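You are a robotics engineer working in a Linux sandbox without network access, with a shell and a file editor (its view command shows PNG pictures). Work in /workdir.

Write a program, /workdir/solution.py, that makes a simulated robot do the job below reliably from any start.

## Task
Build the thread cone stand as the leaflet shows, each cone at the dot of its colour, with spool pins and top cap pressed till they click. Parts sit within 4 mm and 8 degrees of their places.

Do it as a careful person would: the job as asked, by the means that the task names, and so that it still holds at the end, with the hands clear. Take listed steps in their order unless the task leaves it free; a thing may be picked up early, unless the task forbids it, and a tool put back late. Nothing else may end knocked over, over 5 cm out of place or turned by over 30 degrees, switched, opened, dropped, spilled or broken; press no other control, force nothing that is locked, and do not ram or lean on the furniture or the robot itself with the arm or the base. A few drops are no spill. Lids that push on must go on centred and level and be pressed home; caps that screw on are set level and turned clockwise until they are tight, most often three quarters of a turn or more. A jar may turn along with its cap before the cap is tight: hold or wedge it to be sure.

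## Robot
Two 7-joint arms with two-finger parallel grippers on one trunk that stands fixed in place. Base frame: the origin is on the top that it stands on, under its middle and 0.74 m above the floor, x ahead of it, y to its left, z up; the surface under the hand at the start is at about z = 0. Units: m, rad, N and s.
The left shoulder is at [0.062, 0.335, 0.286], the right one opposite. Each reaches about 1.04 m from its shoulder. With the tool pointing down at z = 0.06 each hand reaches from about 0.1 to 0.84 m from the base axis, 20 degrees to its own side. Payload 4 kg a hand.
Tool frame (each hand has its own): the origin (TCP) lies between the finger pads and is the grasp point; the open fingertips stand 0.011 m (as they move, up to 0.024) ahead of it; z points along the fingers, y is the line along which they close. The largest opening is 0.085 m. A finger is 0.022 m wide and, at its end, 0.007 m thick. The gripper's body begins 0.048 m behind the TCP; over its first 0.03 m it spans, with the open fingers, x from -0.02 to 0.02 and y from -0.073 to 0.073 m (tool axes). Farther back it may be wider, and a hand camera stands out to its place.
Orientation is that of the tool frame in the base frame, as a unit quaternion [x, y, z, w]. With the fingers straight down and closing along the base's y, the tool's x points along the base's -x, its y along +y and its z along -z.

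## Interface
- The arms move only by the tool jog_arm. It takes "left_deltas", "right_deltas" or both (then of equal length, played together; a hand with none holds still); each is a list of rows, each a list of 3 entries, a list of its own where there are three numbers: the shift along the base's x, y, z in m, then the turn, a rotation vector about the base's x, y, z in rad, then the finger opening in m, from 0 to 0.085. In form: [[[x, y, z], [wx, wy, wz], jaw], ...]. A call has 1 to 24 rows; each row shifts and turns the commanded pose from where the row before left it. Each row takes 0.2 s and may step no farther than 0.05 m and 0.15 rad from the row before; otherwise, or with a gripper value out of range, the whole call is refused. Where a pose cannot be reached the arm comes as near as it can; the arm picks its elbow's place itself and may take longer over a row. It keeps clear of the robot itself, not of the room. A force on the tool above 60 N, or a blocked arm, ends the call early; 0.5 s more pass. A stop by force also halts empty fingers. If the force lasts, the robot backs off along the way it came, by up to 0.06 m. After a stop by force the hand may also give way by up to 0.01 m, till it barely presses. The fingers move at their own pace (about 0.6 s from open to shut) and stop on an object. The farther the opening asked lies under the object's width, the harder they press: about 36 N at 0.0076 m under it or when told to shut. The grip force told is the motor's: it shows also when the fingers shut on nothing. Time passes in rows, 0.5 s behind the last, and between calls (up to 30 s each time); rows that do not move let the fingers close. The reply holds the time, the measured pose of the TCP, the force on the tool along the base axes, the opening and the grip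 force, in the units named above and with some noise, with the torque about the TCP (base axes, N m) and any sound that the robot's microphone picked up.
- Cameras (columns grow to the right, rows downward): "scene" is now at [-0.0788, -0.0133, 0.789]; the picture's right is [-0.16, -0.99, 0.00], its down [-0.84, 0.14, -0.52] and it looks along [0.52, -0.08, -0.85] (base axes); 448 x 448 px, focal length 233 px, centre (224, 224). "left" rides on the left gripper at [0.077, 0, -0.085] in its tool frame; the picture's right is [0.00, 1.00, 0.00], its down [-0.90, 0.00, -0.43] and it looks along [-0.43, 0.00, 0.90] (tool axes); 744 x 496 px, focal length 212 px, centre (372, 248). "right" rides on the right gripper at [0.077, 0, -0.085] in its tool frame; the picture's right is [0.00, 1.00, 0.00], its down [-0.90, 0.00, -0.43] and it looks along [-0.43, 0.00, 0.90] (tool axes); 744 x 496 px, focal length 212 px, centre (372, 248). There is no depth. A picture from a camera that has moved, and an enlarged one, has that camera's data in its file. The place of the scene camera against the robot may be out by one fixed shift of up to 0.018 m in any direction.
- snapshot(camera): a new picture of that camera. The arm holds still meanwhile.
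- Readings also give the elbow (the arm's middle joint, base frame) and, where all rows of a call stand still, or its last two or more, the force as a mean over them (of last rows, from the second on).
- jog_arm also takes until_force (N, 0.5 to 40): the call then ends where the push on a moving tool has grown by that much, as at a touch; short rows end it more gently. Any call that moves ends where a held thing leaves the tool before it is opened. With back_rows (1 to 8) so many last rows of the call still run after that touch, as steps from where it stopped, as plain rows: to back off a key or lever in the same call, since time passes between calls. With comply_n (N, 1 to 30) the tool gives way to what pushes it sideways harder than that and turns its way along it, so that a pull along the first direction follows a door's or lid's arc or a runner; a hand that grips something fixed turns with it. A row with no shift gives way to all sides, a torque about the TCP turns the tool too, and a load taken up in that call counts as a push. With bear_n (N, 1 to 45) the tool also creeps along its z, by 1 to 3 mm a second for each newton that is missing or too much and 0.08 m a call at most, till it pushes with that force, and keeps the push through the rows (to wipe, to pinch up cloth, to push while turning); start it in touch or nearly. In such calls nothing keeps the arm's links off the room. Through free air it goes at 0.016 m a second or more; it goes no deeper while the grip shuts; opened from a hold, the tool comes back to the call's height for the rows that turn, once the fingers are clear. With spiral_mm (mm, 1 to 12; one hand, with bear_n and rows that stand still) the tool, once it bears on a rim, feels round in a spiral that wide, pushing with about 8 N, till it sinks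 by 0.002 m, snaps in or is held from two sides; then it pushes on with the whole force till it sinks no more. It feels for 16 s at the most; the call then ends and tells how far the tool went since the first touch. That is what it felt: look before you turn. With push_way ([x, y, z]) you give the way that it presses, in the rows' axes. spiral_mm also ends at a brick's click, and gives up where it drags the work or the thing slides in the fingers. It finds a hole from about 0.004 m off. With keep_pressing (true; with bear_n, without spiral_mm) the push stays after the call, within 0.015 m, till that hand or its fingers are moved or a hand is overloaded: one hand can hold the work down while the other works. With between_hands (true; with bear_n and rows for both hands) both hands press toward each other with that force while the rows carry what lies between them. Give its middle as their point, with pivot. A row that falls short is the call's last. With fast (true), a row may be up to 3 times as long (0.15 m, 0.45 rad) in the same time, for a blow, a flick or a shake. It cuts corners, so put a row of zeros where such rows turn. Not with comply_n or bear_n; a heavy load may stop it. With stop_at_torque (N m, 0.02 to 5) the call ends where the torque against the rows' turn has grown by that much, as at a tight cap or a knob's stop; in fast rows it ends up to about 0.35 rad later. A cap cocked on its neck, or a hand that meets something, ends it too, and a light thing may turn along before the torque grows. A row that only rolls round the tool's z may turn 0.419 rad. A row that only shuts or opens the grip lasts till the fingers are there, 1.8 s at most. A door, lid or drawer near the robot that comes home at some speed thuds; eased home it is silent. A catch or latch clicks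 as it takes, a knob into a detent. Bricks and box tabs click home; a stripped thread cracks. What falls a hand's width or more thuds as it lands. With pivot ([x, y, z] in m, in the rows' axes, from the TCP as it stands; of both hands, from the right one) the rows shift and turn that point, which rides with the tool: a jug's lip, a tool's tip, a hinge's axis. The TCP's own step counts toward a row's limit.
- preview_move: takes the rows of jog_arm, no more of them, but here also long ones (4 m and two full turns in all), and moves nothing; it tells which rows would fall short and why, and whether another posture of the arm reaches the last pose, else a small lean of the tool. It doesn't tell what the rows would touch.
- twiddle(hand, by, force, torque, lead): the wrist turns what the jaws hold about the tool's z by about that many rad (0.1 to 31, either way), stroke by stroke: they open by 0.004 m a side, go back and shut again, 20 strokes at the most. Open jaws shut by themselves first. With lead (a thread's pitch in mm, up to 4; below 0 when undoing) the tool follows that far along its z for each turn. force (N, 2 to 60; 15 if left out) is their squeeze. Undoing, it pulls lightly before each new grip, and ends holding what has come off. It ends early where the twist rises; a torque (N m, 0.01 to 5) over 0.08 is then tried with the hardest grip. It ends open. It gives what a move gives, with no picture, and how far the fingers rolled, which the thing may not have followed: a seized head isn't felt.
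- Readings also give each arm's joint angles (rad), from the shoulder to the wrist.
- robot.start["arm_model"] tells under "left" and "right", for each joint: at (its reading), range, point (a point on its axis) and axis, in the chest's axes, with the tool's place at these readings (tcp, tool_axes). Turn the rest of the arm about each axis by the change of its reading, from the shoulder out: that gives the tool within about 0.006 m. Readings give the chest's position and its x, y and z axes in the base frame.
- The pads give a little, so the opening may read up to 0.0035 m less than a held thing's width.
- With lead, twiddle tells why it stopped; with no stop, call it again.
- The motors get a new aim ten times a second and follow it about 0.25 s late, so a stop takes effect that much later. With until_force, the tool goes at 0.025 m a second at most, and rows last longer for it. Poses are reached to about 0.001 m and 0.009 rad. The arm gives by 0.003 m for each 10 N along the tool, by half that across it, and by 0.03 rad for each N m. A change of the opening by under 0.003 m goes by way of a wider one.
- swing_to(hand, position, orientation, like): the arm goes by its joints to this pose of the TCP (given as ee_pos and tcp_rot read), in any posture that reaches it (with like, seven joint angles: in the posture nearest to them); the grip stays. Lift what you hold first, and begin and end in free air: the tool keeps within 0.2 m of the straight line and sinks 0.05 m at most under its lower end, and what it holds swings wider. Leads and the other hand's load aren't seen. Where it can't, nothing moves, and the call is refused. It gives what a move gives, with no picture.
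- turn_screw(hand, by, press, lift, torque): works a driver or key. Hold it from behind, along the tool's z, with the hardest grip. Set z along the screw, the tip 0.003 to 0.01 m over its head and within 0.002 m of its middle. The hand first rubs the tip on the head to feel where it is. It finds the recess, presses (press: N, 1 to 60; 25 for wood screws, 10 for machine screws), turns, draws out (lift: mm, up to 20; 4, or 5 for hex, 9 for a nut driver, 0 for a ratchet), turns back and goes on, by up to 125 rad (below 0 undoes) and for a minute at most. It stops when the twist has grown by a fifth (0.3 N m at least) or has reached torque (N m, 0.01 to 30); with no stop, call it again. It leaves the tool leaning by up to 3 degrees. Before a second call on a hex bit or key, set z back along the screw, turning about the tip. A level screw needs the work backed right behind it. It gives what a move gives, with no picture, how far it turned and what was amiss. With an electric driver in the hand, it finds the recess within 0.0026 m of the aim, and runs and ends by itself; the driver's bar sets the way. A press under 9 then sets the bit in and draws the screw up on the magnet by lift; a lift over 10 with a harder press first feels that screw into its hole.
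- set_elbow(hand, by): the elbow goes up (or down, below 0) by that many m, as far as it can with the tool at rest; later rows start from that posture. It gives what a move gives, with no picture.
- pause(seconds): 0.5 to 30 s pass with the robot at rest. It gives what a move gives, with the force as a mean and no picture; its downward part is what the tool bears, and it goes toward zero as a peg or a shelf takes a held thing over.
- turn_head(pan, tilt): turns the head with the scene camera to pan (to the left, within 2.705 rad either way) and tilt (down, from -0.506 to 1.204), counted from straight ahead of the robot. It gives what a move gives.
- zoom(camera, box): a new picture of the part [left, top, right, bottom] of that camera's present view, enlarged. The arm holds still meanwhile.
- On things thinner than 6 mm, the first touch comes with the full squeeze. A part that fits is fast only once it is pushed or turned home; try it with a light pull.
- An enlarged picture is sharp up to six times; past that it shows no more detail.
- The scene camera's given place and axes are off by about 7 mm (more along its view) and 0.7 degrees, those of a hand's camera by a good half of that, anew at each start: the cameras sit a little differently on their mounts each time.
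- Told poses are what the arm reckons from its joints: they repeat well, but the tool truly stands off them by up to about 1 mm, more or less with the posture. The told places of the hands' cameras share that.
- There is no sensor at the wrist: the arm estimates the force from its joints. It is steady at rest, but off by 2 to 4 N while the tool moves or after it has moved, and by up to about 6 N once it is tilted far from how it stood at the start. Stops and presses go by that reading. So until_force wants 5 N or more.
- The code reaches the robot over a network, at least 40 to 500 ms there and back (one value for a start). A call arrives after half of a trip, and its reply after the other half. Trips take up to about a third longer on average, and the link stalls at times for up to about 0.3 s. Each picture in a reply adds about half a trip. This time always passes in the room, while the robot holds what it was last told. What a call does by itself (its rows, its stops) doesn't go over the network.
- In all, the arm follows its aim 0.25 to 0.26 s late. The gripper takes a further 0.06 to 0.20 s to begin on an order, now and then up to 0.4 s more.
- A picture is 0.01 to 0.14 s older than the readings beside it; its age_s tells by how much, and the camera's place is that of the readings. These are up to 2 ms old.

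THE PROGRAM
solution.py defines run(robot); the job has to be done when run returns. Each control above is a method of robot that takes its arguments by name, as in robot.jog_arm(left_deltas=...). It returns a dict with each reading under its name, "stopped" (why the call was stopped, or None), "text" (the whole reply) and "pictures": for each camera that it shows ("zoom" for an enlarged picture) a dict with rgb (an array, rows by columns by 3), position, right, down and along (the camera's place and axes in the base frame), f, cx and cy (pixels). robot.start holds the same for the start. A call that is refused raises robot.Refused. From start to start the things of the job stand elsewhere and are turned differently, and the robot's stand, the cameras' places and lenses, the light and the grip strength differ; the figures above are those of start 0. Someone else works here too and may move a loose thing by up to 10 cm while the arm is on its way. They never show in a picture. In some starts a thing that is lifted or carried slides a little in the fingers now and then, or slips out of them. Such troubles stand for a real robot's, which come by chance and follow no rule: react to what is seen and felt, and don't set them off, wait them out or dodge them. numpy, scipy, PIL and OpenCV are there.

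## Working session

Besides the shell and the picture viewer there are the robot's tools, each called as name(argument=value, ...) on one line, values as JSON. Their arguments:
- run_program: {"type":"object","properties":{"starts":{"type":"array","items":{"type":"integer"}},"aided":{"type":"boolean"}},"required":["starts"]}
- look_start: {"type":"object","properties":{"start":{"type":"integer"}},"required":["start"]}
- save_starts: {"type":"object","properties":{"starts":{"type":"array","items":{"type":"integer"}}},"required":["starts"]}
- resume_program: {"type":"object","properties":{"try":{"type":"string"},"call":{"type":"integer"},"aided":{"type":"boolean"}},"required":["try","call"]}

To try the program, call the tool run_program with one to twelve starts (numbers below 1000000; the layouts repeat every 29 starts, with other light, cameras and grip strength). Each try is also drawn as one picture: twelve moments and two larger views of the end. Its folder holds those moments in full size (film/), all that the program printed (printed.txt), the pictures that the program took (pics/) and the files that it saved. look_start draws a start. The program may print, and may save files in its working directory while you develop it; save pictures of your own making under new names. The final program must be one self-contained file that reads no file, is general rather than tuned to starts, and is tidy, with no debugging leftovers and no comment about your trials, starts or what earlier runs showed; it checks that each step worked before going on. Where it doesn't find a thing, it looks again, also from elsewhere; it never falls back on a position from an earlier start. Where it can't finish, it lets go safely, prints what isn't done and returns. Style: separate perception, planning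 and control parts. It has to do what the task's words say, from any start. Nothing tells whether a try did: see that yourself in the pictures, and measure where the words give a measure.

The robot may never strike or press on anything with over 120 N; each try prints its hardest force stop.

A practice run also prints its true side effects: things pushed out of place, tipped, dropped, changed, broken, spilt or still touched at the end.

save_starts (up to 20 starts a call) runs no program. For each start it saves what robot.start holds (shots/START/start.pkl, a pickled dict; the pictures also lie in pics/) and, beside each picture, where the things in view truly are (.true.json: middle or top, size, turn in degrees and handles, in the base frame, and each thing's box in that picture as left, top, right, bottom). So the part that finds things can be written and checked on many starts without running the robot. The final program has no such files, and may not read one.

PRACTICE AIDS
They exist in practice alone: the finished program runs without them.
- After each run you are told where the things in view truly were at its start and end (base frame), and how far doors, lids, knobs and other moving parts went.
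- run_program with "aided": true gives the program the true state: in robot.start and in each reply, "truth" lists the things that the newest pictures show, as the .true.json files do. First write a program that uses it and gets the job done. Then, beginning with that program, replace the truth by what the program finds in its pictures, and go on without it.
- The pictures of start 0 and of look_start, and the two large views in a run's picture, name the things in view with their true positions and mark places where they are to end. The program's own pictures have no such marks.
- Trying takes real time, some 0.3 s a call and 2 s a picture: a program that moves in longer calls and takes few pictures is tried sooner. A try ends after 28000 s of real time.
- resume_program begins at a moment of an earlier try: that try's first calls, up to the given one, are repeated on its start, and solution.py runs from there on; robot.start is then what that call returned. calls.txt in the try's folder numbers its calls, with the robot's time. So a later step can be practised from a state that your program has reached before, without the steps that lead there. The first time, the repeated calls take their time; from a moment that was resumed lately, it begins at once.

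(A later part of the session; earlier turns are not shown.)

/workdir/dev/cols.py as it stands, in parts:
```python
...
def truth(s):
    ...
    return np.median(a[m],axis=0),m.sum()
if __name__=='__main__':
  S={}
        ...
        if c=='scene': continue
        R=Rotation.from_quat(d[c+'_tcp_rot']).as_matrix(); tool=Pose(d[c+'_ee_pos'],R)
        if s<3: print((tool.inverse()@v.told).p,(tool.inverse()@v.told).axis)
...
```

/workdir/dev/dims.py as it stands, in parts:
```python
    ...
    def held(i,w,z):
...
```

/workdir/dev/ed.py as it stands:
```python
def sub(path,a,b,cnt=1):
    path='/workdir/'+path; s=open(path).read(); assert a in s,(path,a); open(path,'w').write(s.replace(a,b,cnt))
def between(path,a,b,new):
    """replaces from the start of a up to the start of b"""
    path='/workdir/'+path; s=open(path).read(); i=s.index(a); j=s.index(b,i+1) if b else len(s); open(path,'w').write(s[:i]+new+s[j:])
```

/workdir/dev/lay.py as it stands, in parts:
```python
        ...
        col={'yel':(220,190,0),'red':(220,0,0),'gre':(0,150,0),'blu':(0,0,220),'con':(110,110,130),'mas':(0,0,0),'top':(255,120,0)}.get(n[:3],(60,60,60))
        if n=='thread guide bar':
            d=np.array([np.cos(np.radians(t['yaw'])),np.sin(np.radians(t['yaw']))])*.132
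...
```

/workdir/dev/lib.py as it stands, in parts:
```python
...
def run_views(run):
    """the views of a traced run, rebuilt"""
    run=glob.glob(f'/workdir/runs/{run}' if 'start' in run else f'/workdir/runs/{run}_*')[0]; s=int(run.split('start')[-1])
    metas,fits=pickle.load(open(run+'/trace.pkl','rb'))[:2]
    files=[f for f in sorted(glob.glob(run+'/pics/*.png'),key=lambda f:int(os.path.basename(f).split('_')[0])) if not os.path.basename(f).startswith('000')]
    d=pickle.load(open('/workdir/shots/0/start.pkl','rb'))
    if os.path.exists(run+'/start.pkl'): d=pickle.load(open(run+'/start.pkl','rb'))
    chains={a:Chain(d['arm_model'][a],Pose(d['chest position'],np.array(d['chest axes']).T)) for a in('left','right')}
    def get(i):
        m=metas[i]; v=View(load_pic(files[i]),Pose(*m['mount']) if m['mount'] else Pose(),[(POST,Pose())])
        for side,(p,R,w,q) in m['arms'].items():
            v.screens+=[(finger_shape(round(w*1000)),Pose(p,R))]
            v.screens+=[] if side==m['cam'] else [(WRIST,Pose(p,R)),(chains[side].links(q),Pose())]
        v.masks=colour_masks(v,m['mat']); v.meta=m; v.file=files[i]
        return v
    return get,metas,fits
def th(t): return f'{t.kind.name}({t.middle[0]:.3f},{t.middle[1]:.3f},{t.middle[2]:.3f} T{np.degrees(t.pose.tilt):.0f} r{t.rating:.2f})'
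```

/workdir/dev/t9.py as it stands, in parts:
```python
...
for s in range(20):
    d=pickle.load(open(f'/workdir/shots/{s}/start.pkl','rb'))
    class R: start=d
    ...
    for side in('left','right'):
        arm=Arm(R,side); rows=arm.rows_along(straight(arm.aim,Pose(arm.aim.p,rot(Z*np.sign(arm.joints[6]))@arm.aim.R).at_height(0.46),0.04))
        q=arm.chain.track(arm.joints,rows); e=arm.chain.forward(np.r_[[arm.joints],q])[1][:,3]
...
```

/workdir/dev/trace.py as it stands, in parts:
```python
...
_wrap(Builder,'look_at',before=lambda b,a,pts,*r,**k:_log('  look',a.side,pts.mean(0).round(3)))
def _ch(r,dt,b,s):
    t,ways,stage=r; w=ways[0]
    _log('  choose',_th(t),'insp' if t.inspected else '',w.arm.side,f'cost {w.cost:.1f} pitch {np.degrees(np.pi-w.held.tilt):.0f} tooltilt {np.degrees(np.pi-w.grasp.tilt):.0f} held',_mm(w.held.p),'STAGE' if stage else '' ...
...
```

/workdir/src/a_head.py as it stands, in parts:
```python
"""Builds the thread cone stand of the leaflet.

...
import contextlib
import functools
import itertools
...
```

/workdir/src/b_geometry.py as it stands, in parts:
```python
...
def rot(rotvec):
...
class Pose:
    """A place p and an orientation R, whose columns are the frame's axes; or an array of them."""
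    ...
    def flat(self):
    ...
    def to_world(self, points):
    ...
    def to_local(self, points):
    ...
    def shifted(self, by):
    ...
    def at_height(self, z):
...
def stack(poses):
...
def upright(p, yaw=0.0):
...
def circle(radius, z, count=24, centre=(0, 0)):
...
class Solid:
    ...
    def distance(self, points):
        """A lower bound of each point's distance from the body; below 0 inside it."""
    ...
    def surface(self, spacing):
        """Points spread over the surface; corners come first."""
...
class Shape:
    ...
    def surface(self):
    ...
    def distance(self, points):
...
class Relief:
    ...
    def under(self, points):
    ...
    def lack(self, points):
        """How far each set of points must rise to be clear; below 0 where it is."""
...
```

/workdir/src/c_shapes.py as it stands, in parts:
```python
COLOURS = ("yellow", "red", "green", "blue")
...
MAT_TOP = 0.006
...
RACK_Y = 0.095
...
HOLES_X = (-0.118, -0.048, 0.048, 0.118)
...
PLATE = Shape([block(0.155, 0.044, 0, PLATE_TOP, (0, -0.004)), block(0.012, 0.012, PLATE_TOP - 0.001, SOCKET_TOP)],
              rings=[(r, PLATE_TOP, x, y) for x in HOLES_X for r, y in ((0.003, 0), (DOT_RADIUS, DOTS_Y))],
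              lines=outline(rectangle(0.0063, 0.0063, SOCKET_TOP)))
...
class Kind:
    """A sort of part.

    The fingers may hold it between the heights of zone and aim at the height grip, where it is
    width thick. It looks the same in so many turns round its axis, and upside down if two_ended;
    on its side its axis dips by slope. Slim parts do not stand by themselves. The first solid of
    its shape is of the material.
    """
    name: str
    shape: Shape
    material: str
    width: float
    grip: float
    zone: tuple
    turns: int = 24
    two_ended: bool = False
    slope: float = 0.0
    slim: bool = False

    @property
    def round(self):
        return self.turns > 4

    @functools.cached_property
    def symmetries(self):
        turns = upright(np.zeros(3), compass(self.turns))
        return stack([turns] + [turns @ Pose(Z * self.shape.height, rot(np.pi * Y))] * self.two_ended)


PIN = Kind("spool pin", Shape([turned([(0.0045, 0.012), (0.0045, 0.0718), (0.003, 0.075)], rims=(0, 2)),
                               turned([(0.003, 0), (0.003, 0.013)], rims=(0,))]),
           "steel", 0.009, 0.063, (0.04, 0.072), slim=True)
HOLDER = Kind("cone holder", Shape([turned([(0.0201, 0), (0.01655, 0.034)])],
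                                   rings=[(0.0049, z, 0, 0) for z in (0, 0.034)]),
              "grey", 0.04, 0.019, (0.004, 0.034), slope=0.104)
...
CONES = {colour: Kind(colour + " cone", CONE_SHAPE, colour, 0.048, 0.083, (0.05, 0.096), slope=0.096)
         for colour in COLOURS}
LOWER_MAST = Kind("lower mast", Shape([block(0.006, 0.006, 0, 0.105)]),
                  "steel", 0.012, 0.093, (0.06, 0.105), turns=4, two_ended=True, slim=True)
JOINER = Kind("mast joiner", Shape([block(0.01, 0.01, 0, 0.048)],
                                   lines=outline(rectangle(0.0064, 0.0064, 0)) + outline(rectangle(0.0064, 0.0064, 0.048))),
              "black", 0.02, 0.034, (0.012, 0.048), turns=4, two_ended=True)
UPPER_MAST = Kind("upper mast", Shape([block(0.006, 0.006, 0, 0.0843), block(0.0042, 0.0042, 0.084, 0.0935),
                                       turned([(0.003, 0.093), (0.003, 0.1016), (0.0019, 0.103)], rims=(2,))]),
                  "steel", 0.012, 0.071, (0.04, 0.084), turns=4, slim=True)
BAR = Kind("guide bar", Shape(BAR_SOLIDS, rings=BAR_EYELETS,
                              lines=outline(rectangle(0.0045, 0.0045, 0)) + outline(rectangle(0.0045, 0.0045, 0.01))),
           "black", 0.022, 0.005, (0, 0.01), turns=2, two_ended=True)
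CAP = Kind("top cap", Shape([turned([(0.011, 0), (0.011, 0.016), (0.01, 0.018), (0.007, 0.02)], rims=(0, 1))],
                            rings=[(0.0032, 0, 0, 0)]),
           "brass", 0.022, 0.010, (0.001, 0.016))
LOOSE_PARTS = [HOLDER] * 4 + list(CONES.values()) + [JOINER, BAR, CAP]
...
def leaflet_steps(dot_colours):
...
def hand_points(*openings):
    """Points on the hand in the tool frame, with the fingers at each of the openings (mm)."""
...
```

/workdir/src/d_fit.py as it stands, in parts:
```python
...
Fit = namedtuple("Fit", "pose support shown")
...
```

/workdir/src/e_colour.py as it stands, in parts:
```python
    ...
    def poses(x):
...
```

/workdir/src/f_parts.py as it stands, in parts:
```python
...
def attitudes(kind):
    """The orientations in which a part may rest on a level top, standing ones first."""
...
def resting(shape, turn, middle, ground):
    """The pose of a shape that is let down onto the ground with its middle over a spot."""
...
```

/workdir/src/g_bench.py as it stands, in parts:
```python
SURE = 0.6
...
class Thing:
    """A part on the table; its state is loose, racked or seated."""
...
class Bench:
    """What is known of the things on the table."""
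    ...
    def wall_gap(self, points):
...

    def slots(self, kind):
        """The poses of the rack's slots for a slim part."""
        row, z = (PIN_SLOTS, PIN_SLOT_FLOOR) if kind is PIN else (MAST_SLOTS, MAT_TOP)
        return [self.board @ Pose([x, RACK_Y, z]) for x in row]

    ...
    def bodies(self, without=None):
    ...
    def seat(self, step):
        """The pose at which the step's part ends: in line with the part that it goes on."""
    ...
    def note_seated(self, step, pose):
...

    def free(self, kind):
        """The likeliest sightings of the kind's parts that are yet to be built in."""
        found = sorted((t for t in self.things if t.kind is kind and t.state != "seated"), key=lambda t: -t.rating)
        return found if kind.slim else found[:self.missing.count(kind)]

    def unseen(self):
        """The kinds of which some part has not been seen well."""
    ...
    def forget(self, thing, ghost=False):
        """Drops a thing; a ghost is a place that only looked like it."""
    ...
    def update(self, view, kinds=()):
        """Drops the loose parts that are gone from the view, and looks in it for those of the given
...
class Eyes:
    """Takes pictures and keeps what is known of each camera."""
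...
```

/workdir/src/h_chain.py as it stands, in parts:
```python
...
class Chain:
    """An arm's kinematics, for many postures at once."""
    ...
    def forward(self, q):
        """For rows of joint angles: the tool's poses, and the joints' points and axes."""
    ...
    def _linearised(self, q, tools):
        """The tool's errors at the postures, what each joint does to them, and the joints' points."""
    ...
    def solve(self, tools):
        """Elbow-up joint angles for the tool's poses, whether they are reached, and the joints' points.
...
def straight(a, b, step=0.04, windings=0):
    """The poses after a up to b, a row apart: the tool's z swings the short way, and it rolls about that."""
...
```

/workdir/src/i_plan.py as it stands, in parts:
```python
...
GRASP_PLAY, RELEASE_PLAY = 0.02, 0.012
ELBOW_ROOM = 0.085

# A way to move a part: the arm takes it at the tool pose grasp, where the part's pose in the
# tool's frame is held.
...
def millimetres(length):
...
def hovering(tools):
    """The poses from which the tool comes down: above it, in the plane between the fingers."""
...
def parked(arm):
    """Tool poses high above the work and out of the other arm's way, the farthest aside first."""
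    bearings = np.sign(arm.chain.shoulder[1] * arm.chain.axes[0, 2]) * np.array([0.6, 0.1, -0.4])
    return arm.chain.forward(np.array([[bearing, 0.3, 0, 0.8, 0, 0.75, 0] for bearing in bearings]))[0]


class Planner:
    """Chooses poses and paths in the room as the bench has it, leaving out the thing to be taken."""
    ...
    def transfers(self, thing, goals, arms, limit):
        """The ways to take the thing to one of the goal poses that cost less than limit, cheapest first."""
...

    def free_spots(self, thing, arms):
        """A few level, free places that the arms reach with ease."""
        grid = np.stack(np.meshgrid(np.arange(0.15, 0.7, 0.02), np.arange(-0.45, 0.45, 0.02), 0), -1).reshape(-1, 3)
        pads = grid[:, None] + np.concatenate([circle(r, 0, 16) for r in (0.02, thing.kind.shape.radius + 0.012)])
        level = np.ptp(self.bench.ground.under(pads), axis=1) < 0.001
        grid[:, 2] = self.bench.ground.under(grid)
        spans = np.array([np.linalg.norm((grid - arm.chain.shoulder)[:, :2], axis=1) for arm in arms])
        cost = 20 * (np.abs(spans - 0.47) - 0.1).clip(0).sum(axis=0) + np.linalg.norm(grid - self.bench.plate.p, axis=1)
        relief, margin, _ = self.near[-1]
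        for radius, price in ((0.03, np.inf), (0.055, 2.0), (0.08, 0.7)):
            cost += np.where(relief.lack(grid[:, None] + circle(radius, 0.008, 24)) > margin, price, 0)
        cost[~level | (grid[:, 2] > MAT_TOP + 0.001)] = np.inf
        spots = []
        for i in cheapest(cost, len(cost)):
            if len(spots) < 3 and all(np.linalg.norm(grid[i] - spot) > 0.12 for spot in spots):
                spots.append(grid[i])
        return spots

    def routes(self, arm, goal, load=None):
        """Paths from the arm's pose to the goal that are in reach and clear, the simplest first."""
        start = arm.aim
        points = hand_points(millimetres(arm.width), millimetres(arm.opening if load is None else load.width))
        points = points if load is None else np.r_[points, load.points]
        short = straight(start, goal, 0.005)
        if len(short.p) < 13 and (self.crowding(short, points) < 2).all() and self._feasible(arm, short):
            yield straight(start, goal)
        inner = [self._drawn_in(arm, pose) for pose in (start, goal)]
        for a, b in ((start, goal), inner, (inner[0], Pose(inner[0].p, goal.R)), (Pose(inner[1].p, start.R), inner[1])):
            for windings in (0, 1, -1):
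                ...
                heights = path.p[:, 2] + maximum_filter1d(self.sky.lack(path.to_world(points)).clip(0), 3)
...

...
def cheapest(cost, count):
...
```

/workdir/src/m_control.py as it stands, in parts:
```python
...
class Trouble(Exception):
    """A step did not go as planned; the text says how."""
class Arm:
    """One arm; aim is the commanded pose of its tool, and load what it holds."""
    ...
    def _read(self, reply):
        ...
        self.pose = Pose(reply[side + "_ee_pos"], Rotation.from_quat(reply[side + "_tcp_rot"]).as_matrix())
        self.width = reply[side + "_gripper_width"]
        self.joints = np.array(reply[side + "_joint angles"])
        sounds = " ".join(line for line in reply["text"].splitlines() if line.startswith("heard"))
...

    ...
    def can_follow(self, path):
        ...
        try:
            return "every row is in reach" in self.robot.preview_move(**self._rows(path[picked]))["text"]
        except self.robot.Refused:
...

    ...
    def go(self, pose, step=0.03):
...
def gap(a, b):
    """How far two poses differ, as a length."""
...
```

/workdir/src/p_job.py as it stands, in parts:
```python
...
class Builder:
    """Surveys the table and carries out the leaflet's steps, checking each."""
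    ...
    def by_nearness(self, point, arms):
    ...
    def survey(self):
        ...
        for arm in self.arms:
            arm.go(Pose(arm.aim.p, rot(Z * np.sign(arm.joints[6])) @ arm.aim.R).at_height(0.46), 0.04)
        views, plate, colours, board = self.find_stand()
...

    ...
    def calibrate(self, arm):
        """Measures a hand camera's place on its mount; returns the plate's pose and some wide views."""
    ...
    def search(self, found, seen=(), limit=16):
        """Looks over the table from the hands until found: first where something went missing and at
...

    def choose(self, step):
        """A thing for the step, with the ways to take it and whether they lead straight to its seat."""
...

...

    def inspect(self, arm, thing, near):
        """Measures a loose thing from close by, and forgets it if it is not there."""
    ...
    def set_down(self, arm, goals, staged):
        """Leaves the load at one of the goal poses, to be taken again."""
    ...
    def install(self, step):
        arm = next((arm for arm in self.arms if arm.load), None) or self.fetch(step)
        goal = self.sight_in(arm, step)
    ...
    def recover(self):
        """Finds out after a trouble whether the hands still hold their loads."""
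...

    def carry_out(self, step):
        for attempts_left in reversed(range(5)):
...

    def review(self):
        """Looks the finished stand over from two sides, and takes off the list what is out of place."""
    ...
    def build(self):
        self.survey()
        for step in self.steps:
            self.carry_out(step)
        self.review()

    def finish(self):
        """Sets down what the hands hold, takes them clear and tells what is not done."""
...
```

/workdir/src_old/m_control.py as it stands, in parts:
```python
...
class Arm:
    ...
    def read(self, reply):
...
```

```bash
cd /workdir/dev && python3 - <<'E'
from ed import *
sub('src/i_plan.py','''np.array([0.6, 0.1, -0.4])
    return arm.chain.forward(np.array([[bearing, 0.3, 0, 0.8, 0, 0.75, 0] for bearing in bearings]))[0]
''','''np.array([0.6, 0.1, -0.2])
    return arm.chain.forward(np.array([[bearing, 0.15, 0, 0.85, 0, 0.9, 0] for bearing in bearings]))[0]


def raised(arm):
    """The tool's first pose, above all that may stand on the table and with the last joint well in range."""
    last_axis = arm.chain.forward(arm.joints[None])[2][0, 6]
    return Pose([min(arm.aim.p[0], 0.45), arm.aim.p[1], 0.43], rot(-last_axis * np.sign(arm.joints[6])) @ arm.aim.R)
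''')
sub('src/p_job.py','arm.go(Pose(arm.aim.p, rot(Z * np.sign(arm.joints[6])) @ arm.aim.R).at_height(0.46), 0.04)','arm.go(raised(arm), 0.04)')
sub('src/c_shapes.py','Slim parts do not stand by themselves. The first solid of\n    its shape is of the material.','Slim parts come in the rack. The first solid of its shape is\n    of the material.')
sub('dev/t9.py',"Pose(arm.aim.p,rot(Z*np.sign(arm.joints[6]))@arm.aim.R).at_height(0.46)","raised(arm)")
E
timeout 100 python3 t9.py
cat > ksim.py <<'E'
"""kinematic dry run with true poses: ksim.py START [-v]"""
from lib import *
from cols import truth
import time
s=int(sys.argv[1]); V='-v' in sys.argv
d=pickle.load(open(f'/workdir/shots/{s}/start.pkl','rb')); T=truth(s)
pins=np.array(sorted([t['centre'] for t in T if t['name']=='spool pin'])); masts={t['name']:np.array(t['centre']) for t in T if t['name'].endswith('r mast')}
ref=[t for t in T if t['name']=='lower mast'][0]; yaw=np.radians(ref['yaw'])
board=upright((masts['lower mast']+masts['upper mast'])/2*[1,1,0],yaw)@Pose([0,-RACK_Y,0])
plate=board@Pose([0,-0.025,MAT_TOP])
NAMES={'cone holder':HOLDER,'mast joiner':JOINER,'thread guide bar':BAR,'top cap':CAP,**{c+' thread cone':CONES[c] for c in COLOURS}}
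bench=Bench(board,plate)
for k,slot in zip((PIN,)*4+(LOWER_MAST,UPPER_MAST),bench.slots(PIN)+bench.slots(LOWER_MAST)): bench.things.append(Thing(k,slot,'racked',inspected=True))
for t in T:
    k=NAMES.get(t['name'])
    if k:
        R=rot(Z*np.radians(t['yaw']))@rot(Y*np.radians(t['tilt'] if t['tilt']>30 else 0))
        bench.things.append(Thing(k,resting(k.shape,R,np.array(t['centre']),bench.ground),scale=1000))
rng=np.random.default_rng(s)
for k in list(LOOSE_PARTS):
    while len(bench.free(k))<LOOSE_PARTS.count(k):
        p=board.to_world([rng.uniform(-.38,.38),rng.uniform(-.3,.15),0]); P=resting(k.shape,rot(Z*rng.uniform(0,6)),p,bench.ground)
        if P.p[2]<0.007 and p[0]>0.12 and min(t.kind.shape.distance(t.pose.to_local(P.p+0.005*Z)) for t in bench.things)>0.05 and PLATE.distance(plate.to_local(P.p))>0.05:
            bench.things.append(Thing(k,P,scale=1000)); V and print('made up',k.name,p)
S=dict(t=0,calls=0,wall=9,arms=9,hit=9,notes=[],elbow=0)
def note(*a):
    x=' '.join(map(str,a))
    if x not in S['notes']: S['notes'].append(x)
    V and print('   !',x)
class Fake:
    class Refused(Exception): pass
    start=d
    def __init__(r):
        r.ch={a:Chain(d['arm_model'][a],Pose(d['chest position'],np.array(d['chest axes']).T)) for a in('left','right')}
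        r.q={a:np.array(d[a+'_joint angles']) for a in r.ch}; r.w={a:0.085 for a in r.ch}; r.aim={a:r.tool(a) for a in r.ch}
    def tool(r,a): return r.ch[a].forward(r.q[a][None])[0][0]
    def reply(r,text='',stopped=None):
        o=dict(text=text,stopped=stopped); S['calls']+=1; S['t']+=0.8
        for a in r.ch:
            t=r.tool(a); o.update({a+'_ee_pos':t.p,a+'_tcp_rot':Rotation.from_matrix(t.R).as_quat(),a+'_gripper_width':r.w[a],a+'_joint angles':r.q[a]})
        return o
    def step(r,a,q,aim):
        ch=r.ch[a]; q=q[None].copy()
        for _ in range(8):
            e,g,_=ch._linearised(q,aim.flat()); J=g[0].T; dq=np.linalg.pinv(J,1e-3)@e[0]
            out=(q[0]+dq<ch.limits[:,0])|(q[0]+dq>ch.limits[:,1])
            if out.any(): dq=np.linalg.pinv(J*~out,1e-3)@e[0]
            q=(q+dq.clip(-.3,.3)).clip(*ch.limits.T)
            if np.abs(e).max()<1e-5: break
        return q[0],gap(ch.forward(q)[0][0],aim)
    def preview_move(r,**k):
        (key,rows),=k.items(); a=key.split('_')[0]; q,aim=r.q[a],r.aim[a]; S['calls']+=1; S['t']+=0.3
        for sh,tu,w in rows:
            nxt=Pose(aim.p+sh,rot(tu)@aim.R)
            for P in straight(aim,nxt): q,e=r.step(a,q,P)
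            aim=nxt
            if e>0.003: V and print('   preview fails',q.round(2)); return dict(text='short')
        return dict(text='every row is in reach')
    def check(r,a):
        arm=b.eyes.arms[a]; t=r.tool(a); J={x:r.ch[x].forward(r.q[x][None])[1][0] for x in r.ch}
        def line(x): 
            j=np.r_[J[x][[1,3,5]],[r.tool(x).p]]; return np.concatenate([np.linspace(j[i],j[i+1],8) for i in range(3)])
        g=bench.wall_gap(J[a][3:]).min(); S['wall']=min(S['wall'],g)
        S['arms']=min(S['arms'],np.linalg.norm(line('left')[:,None]-line('right'),axis=2).min())
        pts=t.to_world(hand_points(millimetres(r.w[a])))
        S['wall']=min(S['wall'],bench.wall_gap(pts).min()+0.05)
        for sh,P in bench.bodies()[1:]:
            if np.linalg.norm(P.to_world(sh.middle)-t.p)<sh.radius+0.5:
                h=min(sh.distance(P.to_local(pts)).min(),sh.distance(P.to_local(line(a)[:16])).min()-0.05)
                if h<-0.001: note('hit',a,P.p.round(2),S.get('step'))
    def jog_arm(r,until_force=None,**k):
        (key,rows),=k.items(); a=key.split('_')[0]; arm=b.eyes.arms[a]
        assert 1<=len(rows)<=24
        for sh,tu,w in rows:
            assert np.linalg.norm(sh)<=0.05 and np.linalg.norm(tu)<=0.15 and 0<=w<=0.085,(sh,tu,w)
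            r.aim[a]=Pose(r.aim[a].p+sh,rot(tu)@r.aim[a].R); r.q[a],e=r.step(a,r.q[a],r.aim[a]); S['t']+=max(0.2,np.linalg.norm(sh)/0.025*bool(until_force))
            r.w[a]=max(w,S['kind'].width) if w==0 else w
            if e>0.003: r.aim[a]=r.tool(a); note('short',a,r.q[a].round(1),S.get('step')); return r.reply(stopped='out of reach')
            r.check(a)
        return r.reply()
    def set_elbow(r,hand,by):
        q,ok,_=r.ch[hand].solve(r.tool(hand).flat()); S['elbow']+=1; S['t']+=2
        if gap(r.ch[hand].forward(q)[0][0],r.tool(hand))<0.002: r.q[hand]=q[0]
        return r.reply()
    def turn_head(r,**k): return r.reply()
class DummyView:
    def shows(s,p,*a,**k): return np.ones(len(p),bool)
    def scale(s,p): return np.full(len(p),1000)
Eyes.take=lambda s,c,p=None:DummyView()
Bench.update=lambda *a:None
def _insp(b_,v,t): t.inspected=True; return True
Bench.inspect=_insp
fit_shape=lambda shape,pose,*a,**k:Fit(pose,0.8,0.8)
fit_held=lambda v,k,p,t:Fit(p,0.8,0.8)
find_plate=lambda v:(plate,list(COLOURS)); calibrate=lambda z,p:(Pose(),plate)
DummyView.told=Pose()
Builder.press_home=lambda *a:True; Builder.settle=lambda *a:True
_feel=Arm.feel; Arm.feel=lambda a,p,f,st=0.004:_feel(a,p.shifted(0.005*Z*bool(a.load)),f,st)
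_take=Builder.take
def take(b_,t,ways):
    S['kind']=t.kind; r=_take(b_,t,ways); w=ways[0]; a=w.arm
    S['log'].append(f'{t.kind.name.split()[-1][:3]}{a.side[0].upper()}{np.degrees(np.pi-a.load.held.tilt):.0f}' if r else 'FAIL'); V and print('take',th(t),a.side,round(w.cost,1),S['log'][-1]); return r
Builder.take=take; S['log']=[]
_sd=Builder.set_down; Builder.set_down=lambda *a:(S['log'].append('stage'),_sd(*a))
_in=Builder.install; Builder.install=lambda b_,st:(S.update(step=st.kind.name),V and print('==',st.kind.name,round(S['t'])),_in(b_,st))
def survey(b):
    for arm in b.arms: arm.go(raised(arm),0.04)
    b.bench=bench; b.steps=leaflet_steps(list(rng.permutation(COLOURS)))
    for arm in b.arms: arm.wall_gap=bench.wall_gap
    for arm in b.by_nearness(plate.p,b.arms)[::-1]:
        try: b.calibrate(arm)
        except Trouble as t: print('Trouble',t)
Builder.survey=survey
if __name__=='__main__':
    b=Builder(Fake())
    try: b.build()
    except Trouble as t: print('Stopped',t)
    b.finish()
    print(s,f"t {S['t']:.0f} calls {S['calls']} elb {S['elbow']} wall {S['wall']:.3f} arms {S['arms']:.3f} cpu {time.process_time():.0f}",*S['log'],S['notes'][:5])
E
for s in 1 12; do OMP_NUM_THREADS=1 timeout 500 python3 ksim.py $s 2>&1 | tail -12 & done; wait
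```

```text
0 left elbow y 0.244 maxout 0.000 end 0.243 q4 0.90 q6 1.80 q7 1.5 ok True right elbow y -0.209 maxout 0.068 end -0.276 q4 1.28 q6 1.72 q7 -1.9 ok True
1 left elbow y 0.537 maxout 0.000 end 0.448 q4 1.29 q6 1.75 q7 1.8 ok True right elbow y -0.340 maxout 0.000 end -0.319 q4 1.14 q6 1.73 q7 1.6 ok True
2 left elbow y 0.279 maxout 0.000 end 0.270 q4 0.96 q6 1.79 q7 1.4 ok True right elbow y -0.210 maxout 0.057 end -0.267 q4 1.27 q6 1.74 q7 -1.7 ok True
3 left elbow y 0.335 maxout 0.000 end 0.312 q4 1.09 q6 1.74 q7 1.5 ok True right elbow y -0.400 maxout 0.000 end -0.370 q4 1.29 q6 1.70 q7 1.6 ok True
4 left elbow y 0.334 maxout 0.000 end 0.329 q4 1.31 q6 1.69 q7 1.8 ok True right elbow y -0.344 maxout 0.000 end -0.324 q4 1.16 q6 1.73 q7 1.6 ok True
5 left elbow y 0.328 maxout 0.000 end 0.312 q4 1.14 q6 1.73 q7 1.6 ok True right elbow y -0.472 maxout 0.000 end -0.417 q4 1.23 q6 1.74 q7 1.7 ok True
6 left elbow y 0.406 maxout 0.000 end 0.369 q4 1.25 q6 1.72 q7 1.5 ok True right elbow y -0.385 maxout 0.000 end -0.358 q4 1.25 q6 1.71 q7 1.6 ok True
7 left elbow y 0.461 maxout 0.000 end 0.400 q4 1.22 q6 1.73 q7 1.7 ok True right elbow y -0.433 maxout 0.000 end -0.384 q4 1.19 q6 1.74 q7 1.6 ok True
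8 left elbow y 0.233 maxout 0.002 end 0.235 q4 0.89 q6 1.81 q7 1.5 ok True right elbow y -0.294 maxout 0.028 end -0.321 q4 1.19 q6 1.73 q7 -1.6 ok True
9 left elbow y 0.310 maxout 0.000 end 0.291 q4 1.04 q6 1.76 q7 1.5 ok True right elbow y -0.434 maxout 0.000 end -0.382 q4 1.22 q6 1.72 q7 1.8 ok True
10 left elbow y 0.396 maxout 0.000 end 0.365 q4 1.22 q6 1.71 q7 1.8 ok True right elbow y -0.328 maxout 0.000 end -0.308 q4 1.10 q6 1.74 q7 1.5 ok True
11 left elbow y 0.358 maxout 0.000 end 0.333 q4 1.13 q6 1.74 q7 1.6 ok True right elbow y -0.522 maxout 0.000 end -0.445 q4 1.23 q6 1.78 q7 1.7 ok True
12 left elbow y 0.300 maxout 0.000 end 0.280 q4 1.01 q6 1.77 q7 1.5 ok True right elbow y -0.481 maxout 0.000 end -0.423 q4 1.22 q6 1.75 q7 1.7 ok True
13 left elbow y 0.457 maxout 0.000 end 0.406 q4 1.23 q6 1.73 q7 1.8 ok True right elbow y -0.258 maxout 0.000 end -0.247 q4 1.14 q6 1.73 q7 1.4 ok True
14 left elbow y 0.312 maxout 0.000 end 0.306 q4 1.29 q6 1.69 q7 1.5 ok True right elbow y -0.467 maxout 0.000 end -0.412 q4 1.21 q6 1.76 q7 1.6 ok True
15 left elbow y 0.315 maxout 0.000 end 0.298 q4 1.11 q6 1.73 q7 1.6 ok True right elbow y -0.418 maxout 0.000 end -0.378 q4 1.30 q6 1.71 q7 1.6 ok True
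16 left elbow y 0.350 maxout 0.000 end 0.329 q4 1.17 q6 1.72 q7 1.6 ok True right elbow y -0.332 maxout 0.000 end -0.311 q4 1.11 q6 1.74 q7 1.5 ok True
17 left elbow y 0.410 maxout 0.000 end 0.373 q4 1.29 q6 1.71 q7 1.6 ok True right elbow y -0.336 maxout 0.000 end -0.315 q4 1.12 q6 1.74 q7 1.5 ok True
18 left elbow y 0.443 maxout 0.000 end 0.391 q4 1.27 q6 1.73 q7 1.5 ok True right elbow y -0.418 maxout 0.000 end -0.379 q4 1.30 q6 1.71 q7 1.6 ok True
19 left elbow y 0.345 maxout 0.000 end 0.332 q4 1.26 q6 1.70 q7 1.7 ok True right elbow y -0.439 maxout 0.000 end -0.391 q4 1.21 q6 1.73 q7 1.7 ok True
[[ 0.5725 -0.6794  0.7718]
 [ 0.6773 -0.3909  0.7718]
 [ 0.6677 -0.2057  0.7718]] [[ 0.7808 -0.5346 -0.3233]
 [ 0.9415 -0.0949 -0.3233]
 [ 0.9275  0.1876 -0.3233]]
    found = find_plate(zooms[0]) or find_plate(zooms[-1])
            ~~~~~~~~~~^^^^^^^^^^
  File "/workdir/src/e_colour.py", line 50, in find_plate
    for row in map(np.array, itertools.product(*(find_dots(view, colour) for colour in COLOURS))):
                             ~~~~~~~~~~~~~~~~~^^^^^^^^^^^^^^^^^^^^^^^^^^^^^^^^^^^^^^^^^^^^^^^^^^
  File "/workdir/src/e_colour.py", line 50, in <genexpr>
    for row in map(np.array, itertools.product(*(find_dots(view, colour) for colour in COLOURS))):
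                                                 ~~~~~~~~~^^^^^^^^^^^^^^
  File "/workdir/src/e_colour.py", line 42, in find_dots
    _, _, stats, centres = cv2.connectedComponentsWithStats(view.masks[colour].astype(np.uint8))
                                                            ^^^^^^^^^^
AttributeError: 'DummyView' object has no attribute 'masks'
    found = find_plate(zooms[0]) or find_plate(zooms[-1])
            ~~~~~~~~~~^^^^^^^^^^
  File "/workdir/src/e_colour.py", line 50, in find_plate
    for row in map(np.array, itertools.product(*(find_dots(view, colour) for colour in COLOURS))):
                             ~~~~~~~~~~~~~~~~~^^^^^^^^^^^^^^^^^^^^^^^^^^^^^^^^^^^^^^^^^^^^^^^^^^
  File "/workdir/src/e_colour.py", line 50, in <genexpr>
    for row in map(np.array, itertools.product(*(find_dots(view, colour) for colour in COLOURS))):
                                                 ~~~~~~~~~^^^^^^^^^^^^^^
  File "/workdir/src/e_colour.py", line 42, in find_dots
    _, _, stats, centres = cv2.connectedComponentsWithStats(view.masks[colour].astype(np.uint8))
                                                            ^^^^^^^^^^
AttributeError: 'DummyView' object has no attribute 'masks'
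```

```bash
cd /workdir/dev && python3 - <<'E'
from ed import *
sub('dev/ksim.py','from lib import *\nfrom cols import truth\n','''exec(open('/workdir/dev/lib.py').read())
def truth(s):
    T={}
    for c in ('scene','left','right'):
        for t in json.load(open(f'/workdir/shots/{s}/pics/000_{c}.true.json'))['things']: T[(t['name'],tuple(t['centre']))]=t
    return list(T.values())
''')
E
for s in 1 12; do OMP_NUM_THREADS=1 timeout 500 python3 ksim.py $s 2>&1 | tail -8 & done; wait
```

```text
The stand is built.
1 t 541 calls 277 elb 2 wall 0.199 arms 0.114 cpu 43 pinL0 pinL0 pinL0 pinL0 holR0 holR0 holL0 holL0 conL0 conR0 conL0 conL0 masL0 joiL0 masL0 barR0 capL0 []
Trouble: the guide bar cannot be taken where it is.
Trouble: no guide bar is to be found.
Trouble: no guide bar is to be found.
Trouble: no guide bar is to be found.
Stopped no guide bar is to be found
Not in place: guide bar, top cap.
12 t 469 calls 254 elb 1 wall 0.115 arms 0.264 cpu 44 pinR0 pinR0 pinR12 pinR24 holR0 holR12 holR0 holL45 stage holR12 conR35 conR45 conR0 conR12 masR0 joiR0 masR12 []
```

```bash
cd /workdir/dev && cat > kall.sh <<'E'
#!/bin/bash
cd /workdir/dev; mkdir -p k; printf '%s\n' "$@" | OMP_NUM_THREADS=1 OPENBLAS_NUM_THREADS=1 xargs -P2 -I{} sh -c 'timeout 280 python3 ksim.py {} > k/{}.txt 2>&1'
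for s in "$@"; do grep -v "is built" k/$s.txt | uniq | tail -6 | cut -c1-420; done
E
chmod +x kall.sh; ./kall.sh 0 2 3 4 5 6 7 8 9 10 11 13 14 15 16 17 18 19
```

```text
0 t 501 calls 266 elb 0 wall 0.206 arms 0.133 cpu 39 pinR0 pinR0 pinR0 pinR0 holR0 holR0 holL12 holR12 conR0 conR0 conR12 conR0 masR0 joiR12 masR0 barL0 capL0 []
2 t 486 calls 260 elb 0 wall 0.218 arms 0.106 cpu 40 pinR0 pinR0 pinR0 pinR0 holR0 holR0 holL12 holL12 conR0 conR0 conR0 conR12 masR0 joiR12 masR0 barR0 capR12 []
3 t 543 calls 280 elb 3 wall 0.212 arms 0.085 cpu 40 pinL0 pinL0 pinL0 pinL0 holR0 holR12 holL0 holR0 conL0 conL0 conL0 conL12 masL0 joiR0 masR0 barR0 capL0 []
4 t 480 calls 260 elb 1 wall 0.218 arms 0.141 cpu 39 pinL0 pinL0 pinL0 pinL0 holR0 holR0 holR12 holR12 conR0 conR0 conR12 conL0 masL0 joiL0 masL0 barL0 capL0 []
5 t 511 calls 270 elb 2 wall 0.182 arms 0.106 cpu 44 pinR0 pinR0 pinR0 pinR0 holR0 holR0 holL0 holR12 conR0 conR12 conR0 conR0 masR0 joiR0 masR0 barL0 capR0 []
6 t 510 calls 267 elb 0 wall 0.219 arms 0.101 cpu 41 pinL0 pinL0 pinL0 pinL0 holR0 holR12 holR0 holL0 conL0 conL0 conL0 conL12 masL0 joiR0 masR0 barL0 capL12 []
7 t 497 calls 263 elb 1 wall 0.219 arms 0.113 cpu 40 pinL0 pinL0 pinL0 pinL0 holL12 holL12 holL0 holL24 conL0 conR0 conL0 conL12 masL0 joiR12 masR0 barR0 capR0 []
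8 t 508 calls 268 elb 0 wall 0.219 arms 0.106 cpu 38 pinR0 pinR0 pinR0 pinR0 holR0 holL0 holL12 holR12 conR0 conR0 conR0 conR0 masR0 joiR0 masR0 barL0 capR12 []
9 t 502 calls 266 elb 1 wall 0.195 arms 0.110 cpu 38 pinR0 pinR0 pinR0 pinR0 holR0 holR0 holL0 holR12 conR12 conR0 conR12 conR0 masR0 joiR0 masR0 barR0 capL12 []
Trouble: the top cap cannot be taken where it is.
Trouble: no top cap is to be found.
Stopped no top cap is to be found
Not in place: top cap.
10 t 483 calls 258 elb 1 wall 0.218 arms 0.135 cpu 39 pinR0 pinR0 pinR0 pinR0 holR12 holL0 holL24 holL12 conL0 conL12 conL0 conR0 masR0 joiL12 masL0 barL0 []
Trouble: the guide bar cannot be taken where it is.
Trouble: no guide bar is to be found.
Stopped no guide bar is to be found
Not in place: guide bar, top cap.
11 t 466 calls 247 elb 2 wall 0.218 arms 0.114 cpu 38 pinR0 pinR0 pinR0 pinR0 holR0 holL0 holL12 holR12 conL0 conR0 conR0 conR0 masR0 joiR0 masR0 []
13 t 495 calls 265 elb 3 wall 0.219 arms 0.131 cpu 40 pinL0 pinL0 pinL0 pinL0 holL12 holL12 holL0 holL0 conL0 conL0 conL55 conL0 masL0 joiR12 masR0 barR0 capL12 []
14 t 505 calls 268 elb 4 wall 0.218 arms 0.149 cpu 42 pinR0 pinR0 pinR0 pinR0 holR0 holL0 holL0 holL12 conL0 conL0 conR0 conR0 masR0 joiR0 masR0 barR12 capL0 []
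15 t 469 calls 255 elb 1 wall 0.118 arms 0.218 cpu 44 pinR0 pinR0 pinR12 pinR24 holR0 holR0 holR24 holR12 conR0 conR35 conR55 conR12 masR0 joiR12 masR12 barR0 capR12 []
16 t 458 calls 252 elb 1 wall 0.084 arms 0.208 cpu 43 pinR0 pinR0 pinR12 pinR24 holR0 holR0 holR0 holR24 conR0 conR35 conR0 conR45 masR0 joiR12 masR12 barR0 capR45 []
17 t 493 calls 264 elb 1 wall 0.077 arms 0.249 cpu 43 pinR0 pinR12 pinR24 pinR35 holR12 holR0 holR12 holR24 conR0 conL24 conR12 conR45 masR12 joiL0 masR24 barR12 capR24 []
18 t 503 calls 269 elb 4 wall 0.199 arms 0.103 cpu 41 pinR0 pinR0 pinR0 pinR0 holR0 holR0 holR12 holL12 conL12 conL0 conR0 conR0 masR0 joiL0 masL0 barL0 capL0 []
Trouble: the right arm finds no way.
Stopped the right arm finds no way
Not in place: top cap.
19 t 494 calls 263 elb 5 wall 0.138 arms 0.188 cpu 48 pinR0 pinR12 pinR24 pinR35 holR0 holR12 holR12 holR24 conR0 conL24 conR12 conR55 stage conR24 masR12 joiR12 masR24 barR12 []
```

```bash
cd /workdir/dev && python3 - <<'E'
from ed import *
between('src/i_plan.py','    def free_spots(','    def routes(','''    def free_spots(self, kind, arms):
        """A few level, free places for a part that the arms reach with ease, as its standing poses."""
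        bench, ground = self.bench, self.bench.ground
        grid = np.stack(np.meshgrid(np.arange(0.15, 0.7, 0.02), np.arange(-0.45, 0.45, 0.02), 0), -1).reshape(-1, 3)
        grid[:, 2] = ground.under(grid)
        spots = upright(grid[:, None], bench.plate.yaw + np.array([0, np.pi / 2])).flat()
        outline_points = kind.shape.surface[::3, None] * [1, 1, 0] + circle(0.012, 0, 4)
        pads = spots.to_world(np.r_[outline_points.reshape(-1, 3), circle(0.03, 0, 24)])
        spans = np.array([np.linalg.norm((spots.p - arm.chain.shoulder)[:, :2], axis=1) for arm in arms])
        aside = bench.stand_gap(spots.p)
        cost = 20 * (np.abs(spans - 0.47) - 0.1).clip(0).sum(axis=0) + aside + 60 * (STAND_ROOM - aside).clip(0)
        relief, margin, _ = self.near[-1]
        for points, price in ((pads, np.inf), (spots.to_world(circle(0.055, 0)), 2.0), (spots.to_world(circle(0.08, 0)), 0.7)):
            cost += np.where(relief.lack(points + 0.008 * Z) > margin, price, 0)
        cost[(np.ptp(ground.under(pads), axis=1) > 0.001) | (spots.p[:, 2] > MAT_TOP + 0.001)] = np.inf
        chosen = []
        for i in cheapest(cost, 400):
            if len(chosen) < 3 and all(np.linalg.norm(spots.p[i] - other.p) > 0.12 for other in chosen):
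                chosen.append(spots[i])
        return chosen

''')
sub('src/i_plan.py','ELBOW_ROOM = 0.085\n','ELBOW_ROOM = 0.085\nSTAND_ROOM = 0.15\n')
sub('src/g_bench.py','''    def slots(self, kind):''','''    def stand_gap(self, points):
        """How far the points are from the plate's row of holes, seen from above."""
        x, y, _ = np.moveaxis(self.plate.to_local(points), -1, 0)
        return np.hypot((np.abs(x) - HOLES_X[-1]).clip(0), y)

    def slots(self, kind):''')
sub('src/g_bench.py','''    def free(self, kind):''','''    def after(self, steps):
        """The bench as it will be once the steps are done."""
        later = copy.copy(self)
        later.things, later.seated, later.missing = list(self.things), dict(self.seated), list(self.missing)
        for step in steps:
            for thing in later.free(step.kind)[:1]:
                later.forget(thing)
            later.note_seated(step, later.seat(step))
        return later

    def free(self, kind):''')
sub('src/a_head.py','import functools','import copy\nimport functools')
between('src/p_job.py','    def choose(self','    def inspect(','''    def choose(self, kind, seat):
        """A part of the kind and the ways to take it: to the seat, or else to the resting places that
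        come with them."""
        if not self.search(lambda: self.bench.free(kind)):
            raise Trouble(f"no {kind.name} is to be found")
        things = sorted(self.bench.free(kind), key=lambda t: np.linalg.norm(t.middle - (seat or self.bench.plate).p)
                        - 0.3 * (t.rating > SURE) - t.inspected)
        for direct, limit in ((True, 6), (False, 16), (True, 16)) if seat else ((False, 16),):
            for thing in things:
                planner = Planner(self.bench, thing)
                for goals in [seat @ kind.symmetries] if direct else self.resting_places(planner, thing):
                    ways = planner.transfers(thing, goals, self.sighted_arms, limit)
                    if ways:
                        return thing, ways, None if direct else goals
        self.bench.forget(things[0], ghost=not things[0].inspected)
        raise Trouble(f"the {kind.name} cannot be taken where it is")

    def resting_places(self, planner, thing):
        """Sets of poses at which a part may be set down: standing, or else on its side."""
        kind = thing.kind
        if thing.staged > 2:
            return []
        spots = planner.free_spots(kind, [arm for arm in self.sighted_arms if not arm.hemmed_in] or self.arms)
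        standing = [spot @ kind.symmetries for spot in spots]
        turns = attitudes(kind)[np.abs(attitudes(kind)[:, 2, 2]) < 0.5]
        lying = [resting(kind.shape, turns, spot.p, self.bench.ground) for spot in spots if thing.pose.tilt > 2.3 and len(turns)]
        return [stack(goals) for goals in (standing, lying) if goals]

    def fetch(self, kind, seat):
        """Picks up a part in a grip that suits the seat, and returns the arm that has it. With no seat,
        only puts the part aside."""
        for _ in range(12):
            if self.bench.lost_at is not None:
                self.search(lambda: not self.bench.unseen(), limit=4)
                self.bench.lost_at = None
            thing, ways, stage = self.choose(kind, seat)
            arm = ways[0].arm
            if not thing.inspected:
                self.inspect(arm, thing, hovering(ways[0].grasp))
            elif self.take(thing, [way for way in ways if way.arm is arm]):
                if stage:
                    self.set_down(arm, stage, thing.staged + 1)
                if not (stage and seat):
                    return arm
        raise Trouble(f"the {kind.name} was not picked up")

    def make_room(self, steps):
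        """Puts aside the parts of these steps that the growing stand would hem in."""
        for number, step in enumerate(steps):
            later = self.bench.after(steps[:number])
            seats = later.seat(step) @ step.kind.symmetries
            for thing in later.free(step.kind):
                near = thing.state == "loose" and later.stand_gap(thing.middle) < STAND_ROOM
                if near and not Planner(later, thing).transfers(thing, seats, self.sighted_arms, 5):
                    self.insist(lambda: self.fetch(step.kind, None), 2, needed=False)

''')
sub('src/p_job.py','or self.fetch(step)','or self.fetch(step.kind, self.bench.seat(step))')
between('src/p_job.py','    def carry_out(','    def review(','''    def insist(self, action, attempts, needed=True):
        """Tries an action until it goes through."""
        for attempts_left in reversed(range(attempts)):
            try:
                return action()
            except Trouble as trouble:
                self.recover()
                if needed and not attempts_left:
                    raise
                print(f"Trouble: {trouble}.")

''')
sub('src/p_job.py','''        for step in self.steps:
            self.carry_out(step)
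''','''        first_cone = next(number for number, step in enumerate(self.steps) if step.kind in CONES.values())
        for number, step in enumerate(self.steps):
            if number == first_cone:
                self.make_room(self.steps[number:])
            self.insist(lambda: self.install(step), 5)
''')
sub('dev/trace.py','def _ch(r,dt,b,s):','def _ch(r,dt,b,*s):')
E
(OMP_NUM_THREADS=1 timeout 250 python3 ksim.py 19 -v | tail -22) & ./kall.sh 10 11 12; wait
```

```text
take red cone(0.948,0.031,0.062 T0 r1.00) right 4.7 conR55
take red cone(0.350,0.150,0.062 T0 r1.00) right 0.9 conR24
== lower mast 374
take lower mast(0.595,0.151,0.058 T0 r1.00) right 0.7 masR12
== mast joiner 394
take mast joiner(0.576,-0.196,0.024 T0 r1.00) right 0.5 joiR12
== upper mast 417
take upper mast(0.645,0.151,0.057 T0 r1.00) right 0.9 masR24
== guide bar 437
take guide bar(0.366,-0.116,0.011 T0 r1.00) right 4.3 barR12
== top cap 466
Trouble: the right arm finds no way.
== top cap 473
Trouble: the right arm finds no way.
== top cap 476
Trouble: the right arm finds no way.
== top cap 479
Trouble: the right arm finds no way.
== top cap 482
Stopped the right arm finds no way
Not in place: top cap.
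19 t 492 calls 263 elb 5 wall 0.138 arms 0.079 cpu 49 pinR0 pinR12 pinR24 pinR35 holR0 holR12 holR12 holR24 conR0 conL24 conR12 conR55 stage conR24 masR12 joiR12 masR24 barR12 []
Trouble: the top cap cannot be taken where it is.
Trouble: no top cap is to be found.
Stopped no top cap is to be found
Not in place: top cap.
10 t 483 calls 258 elb 1 wall 0.218 arms 0.135 cpu 38 pinR0 pinR0 pinR0 pinR0 holR12 holL0 holL24 holL12 conL0 conL12 conL0 conR0 masR0 joiL12 masL0 barL0 []
Trouble: the guide bar cannot be taken where it is.
Trouble: no guide bar is to be found.
Stopped no guide bar is to be found
Not in place: guide bar, top cap.
11 t 470 calls 251 elb 2 wall 0.218 arms 0.114 cpu 39 pinR0 pinR0 pinR0 pinR0 holR0 holL0 holL12 holR12 conL0 conR0 conR0 conR0 masR0 joiR0 masR0 []
Trouble: the guide bar cannot be taken where it is.
Trouble: no guide bar is to be found.
Stopped no guide bar is to be found
Not in place: guide bar, top cap.
12 t 473 calls 259 elb 1 wall 0.113 arms 0.264 cpu 35 pinR0 pinR0 pinR12 pinR24 holR0 holR12 holR0 holL45 stage holR12 conR35 conR45 conR0 conR12 masR0 joiR0 masR12 []
```

```bash
cd /workdir/dev && head -3 k/11.txt k/12.txt k/10.txt; cat > t11.py <<'E'
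import sys
src=open('ksim.py').read().split("if __name__=='__main__':")[0]
exec(src)
b=Builder(Fake()); b.survey()
print([th(t) for t in bench.things if t.kind in(BAR,CAP)], plate.p)
for kind in (BAR,CAP):
    later=bench.after(b.steps[:8]); t=later.free(kind)[0]; pl=Planner(later,t)
    print(kind.name,'gap',later.stand_gap(t.middle),'spots',[(x.p,x.yaw) for x in pl.free_spots(kind,[a for a in b.arms if not a.hemmed_in])])
    for g in b.resting_places(pl,t): print([round(w.cost,1) for w in pl.transfers(t,g,b.arms,16)])
    n=15 if kind is BAR else 16
    later=bench.after(b.steps[:n]); pl=Planner(later,t); print('later',[round(w.cost,1) for w in pl.transfers(t,later.seat(b.steps[n])@kind.symmetries,b.arms,16)])
E
for s in 10 11 12 19; do timeout 100 python3 t11.py $s; done
```

```text
==> k/11.txt <==
Trouble: the guide bar cannot be taken where it is.
Trouble: no guide bar is to be found.
Trouble: no guide bar is to be found.

==> k/12.txt <==
Trouble: the guide bar cannot be taken where it is.
Trouble: no guide bar is to be found.
Trouble: no guide bar is to be found.

==> k/10.txt <==
Trouble: the top cap cannot be taken where it is.
Trouble: no top cap is to be found.
Trouble: no top cap is to be found.
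['guide bar(0.183,-0.234,0.011 T0 r1.00)', 'top cap(0.121,-0.349,0.010 T0 r1.00)'] [ 0.331 -0.02   0.006]
guide bar gap 0.17640861656959958 spots [(array([0.21 , 0.01 , 0.006]), np.float64(-1.5707963267948963)), (array([0.21 , 0.17 , 0.006]), np.float64(-1.5707963267948963)), (array([ 0.21 , -0.11 ,  0.006]), np.float64(-1.5707963267948963))]
[np.float64(0.5), np.float64(2.1)]
later [np.float64(1.2), np.float64(2.9)]
top cap gap 0.2978113851184174 spots [(array([0.21 , 0.01 , 0.006]), np.float64(-1.5707963267948963)), (array([0.21 , 0.21 , 0.006]), np.float64(-1.5707963267948963)), (array([0.51, 0.35, 0.  ]), np.float64(-1.5707963267948963))]
[]
later []
['guide bar(0.409,-0.054,0.011 T0 r1.00)', 'top cap(0.281,0.262,0.016 T0 r1.00)'] [ 0.331 -0.02   0.006]
guide bar gap 0.078 spots [(array([0.21 , 0.01 , 0.006]), np.float64(-1.5707963267948963)), (array([0.21 , 0.17 , 0.006]), np.float64(-1.5707963267948963)), (array([ 0.21 , -0.11 ,  0.006]), np.float64(-1.5707963267948963))]
[]
later []
top cap gap 0.17182172100754847 spots [(array([0.21 , 0.01 , 0.006]), np.float64(2.220446049250313e-16)), (array([0.21 , 0.21 , 0.006]), np.float64(2.220446049250313e-16)), (array([ 0.31 , -0.29 ,  0.006]), np.float64(-1.5707963267948963))]
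[np.float64(0.1), np.float64(0.1), np.float64(0.1), np.float64(0.1), np.float64(0.1), np.float64(0.2), np.float64(0.2), np.float64(0.2), np.float64(0.8), np.float64(0.9)]
later [np.float64(0.2), np.float64(0.2), np.float64(0.2), np.float64(0.2), np.float64(0.2), np.float64(0.2), np.float64(0.2), np.float64(0.3), np.float64(0.3), np.float64(0.9)]
['guide bar(0.508,-0.104,0.011 T0 r1.00)', 'top cap(0.326,-0.137,0.016 T0 r1.00)'] [ 0.57  -0.019  0.006]
guide bar gap 0.08499999999999999 spots [(array([ 0.59, -0.27,  0.  ]), np.float64(0.0)), (array([ 0.47, -0.33,  0.  ]), np.float64(0.0)), (array([0.17, 0.17, 0.  ]), np.float64(1.5707963267948963))]
[]
later []
top cap gap 0.1721282740733304 spots [(array([ 0.29 , -0.05 ,  0.006]), np.float64(1.5707963267948963)), (array([ 0.59, -0.23,  0.  ]), np.float64(0.0)), (array([ 0.51, -0.33,  0.  ]), np.float64(0.0))]
[np.float64(0.6), np.float64(0.7), np.float64(0.7), np.float64(0.7), np.float64(0.7), np.float64(1.0), np.float64(1.0), np.float64(1.1), np.float64(1.1), np.float64(1.1)]
later [np.float64(0.7), np.float64(0.7), np.float64(0.7), np.float64(0.7), np.float64(0.7), np.float64(1.0), np.float64(1.0), np.float64(1.1), np.float64(1.2), np.float64(1.6)]
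['guide bar(0.366,-0.116,0.011 T0 r1.00)', 'top cap(0.834,-0.002,0.016 T0 r1.00)'] [0.62  0.031 0.006]
guide bar gap 0.20026232796010338 spots [(array([ 0.41, -0.17,  0.  ]), np.float64(0.0)), (array([ 0.25, -0.01,  0.  ]), np.float64(1.5707963267948963)), (array([0.23, 0.15, 0.  ]), np.float64(1.5707963267948963))]
[np.float64(0.8), np.float64(1.0), np.float64(1.6), np.float64(2.4), np.float64(3.3)]
later [np.float64(4.4), np.float64(4.4), np.float64(5.0), np.float64(5.1), np.float64(5.3), np.float64(6.0)]
top cap gap 0.10093810988411378 spots [(array([0.21, 0.05, 0.  ]), np.float64(1.5707963267948963)), (array([0.25, 0.19, 0.  ]), np.float64(0.0)), (array([ 0.45, -0.27,  0.  ]), np.float64(1.5707963267948963))]
[np.float64(1.9), np.float64(2.0), np.float64(2.2), np.float64(2.3), np.float64(5.3)]
later [np.float64(3.2), np.float64(3.3), np.float64(5.7)]
```

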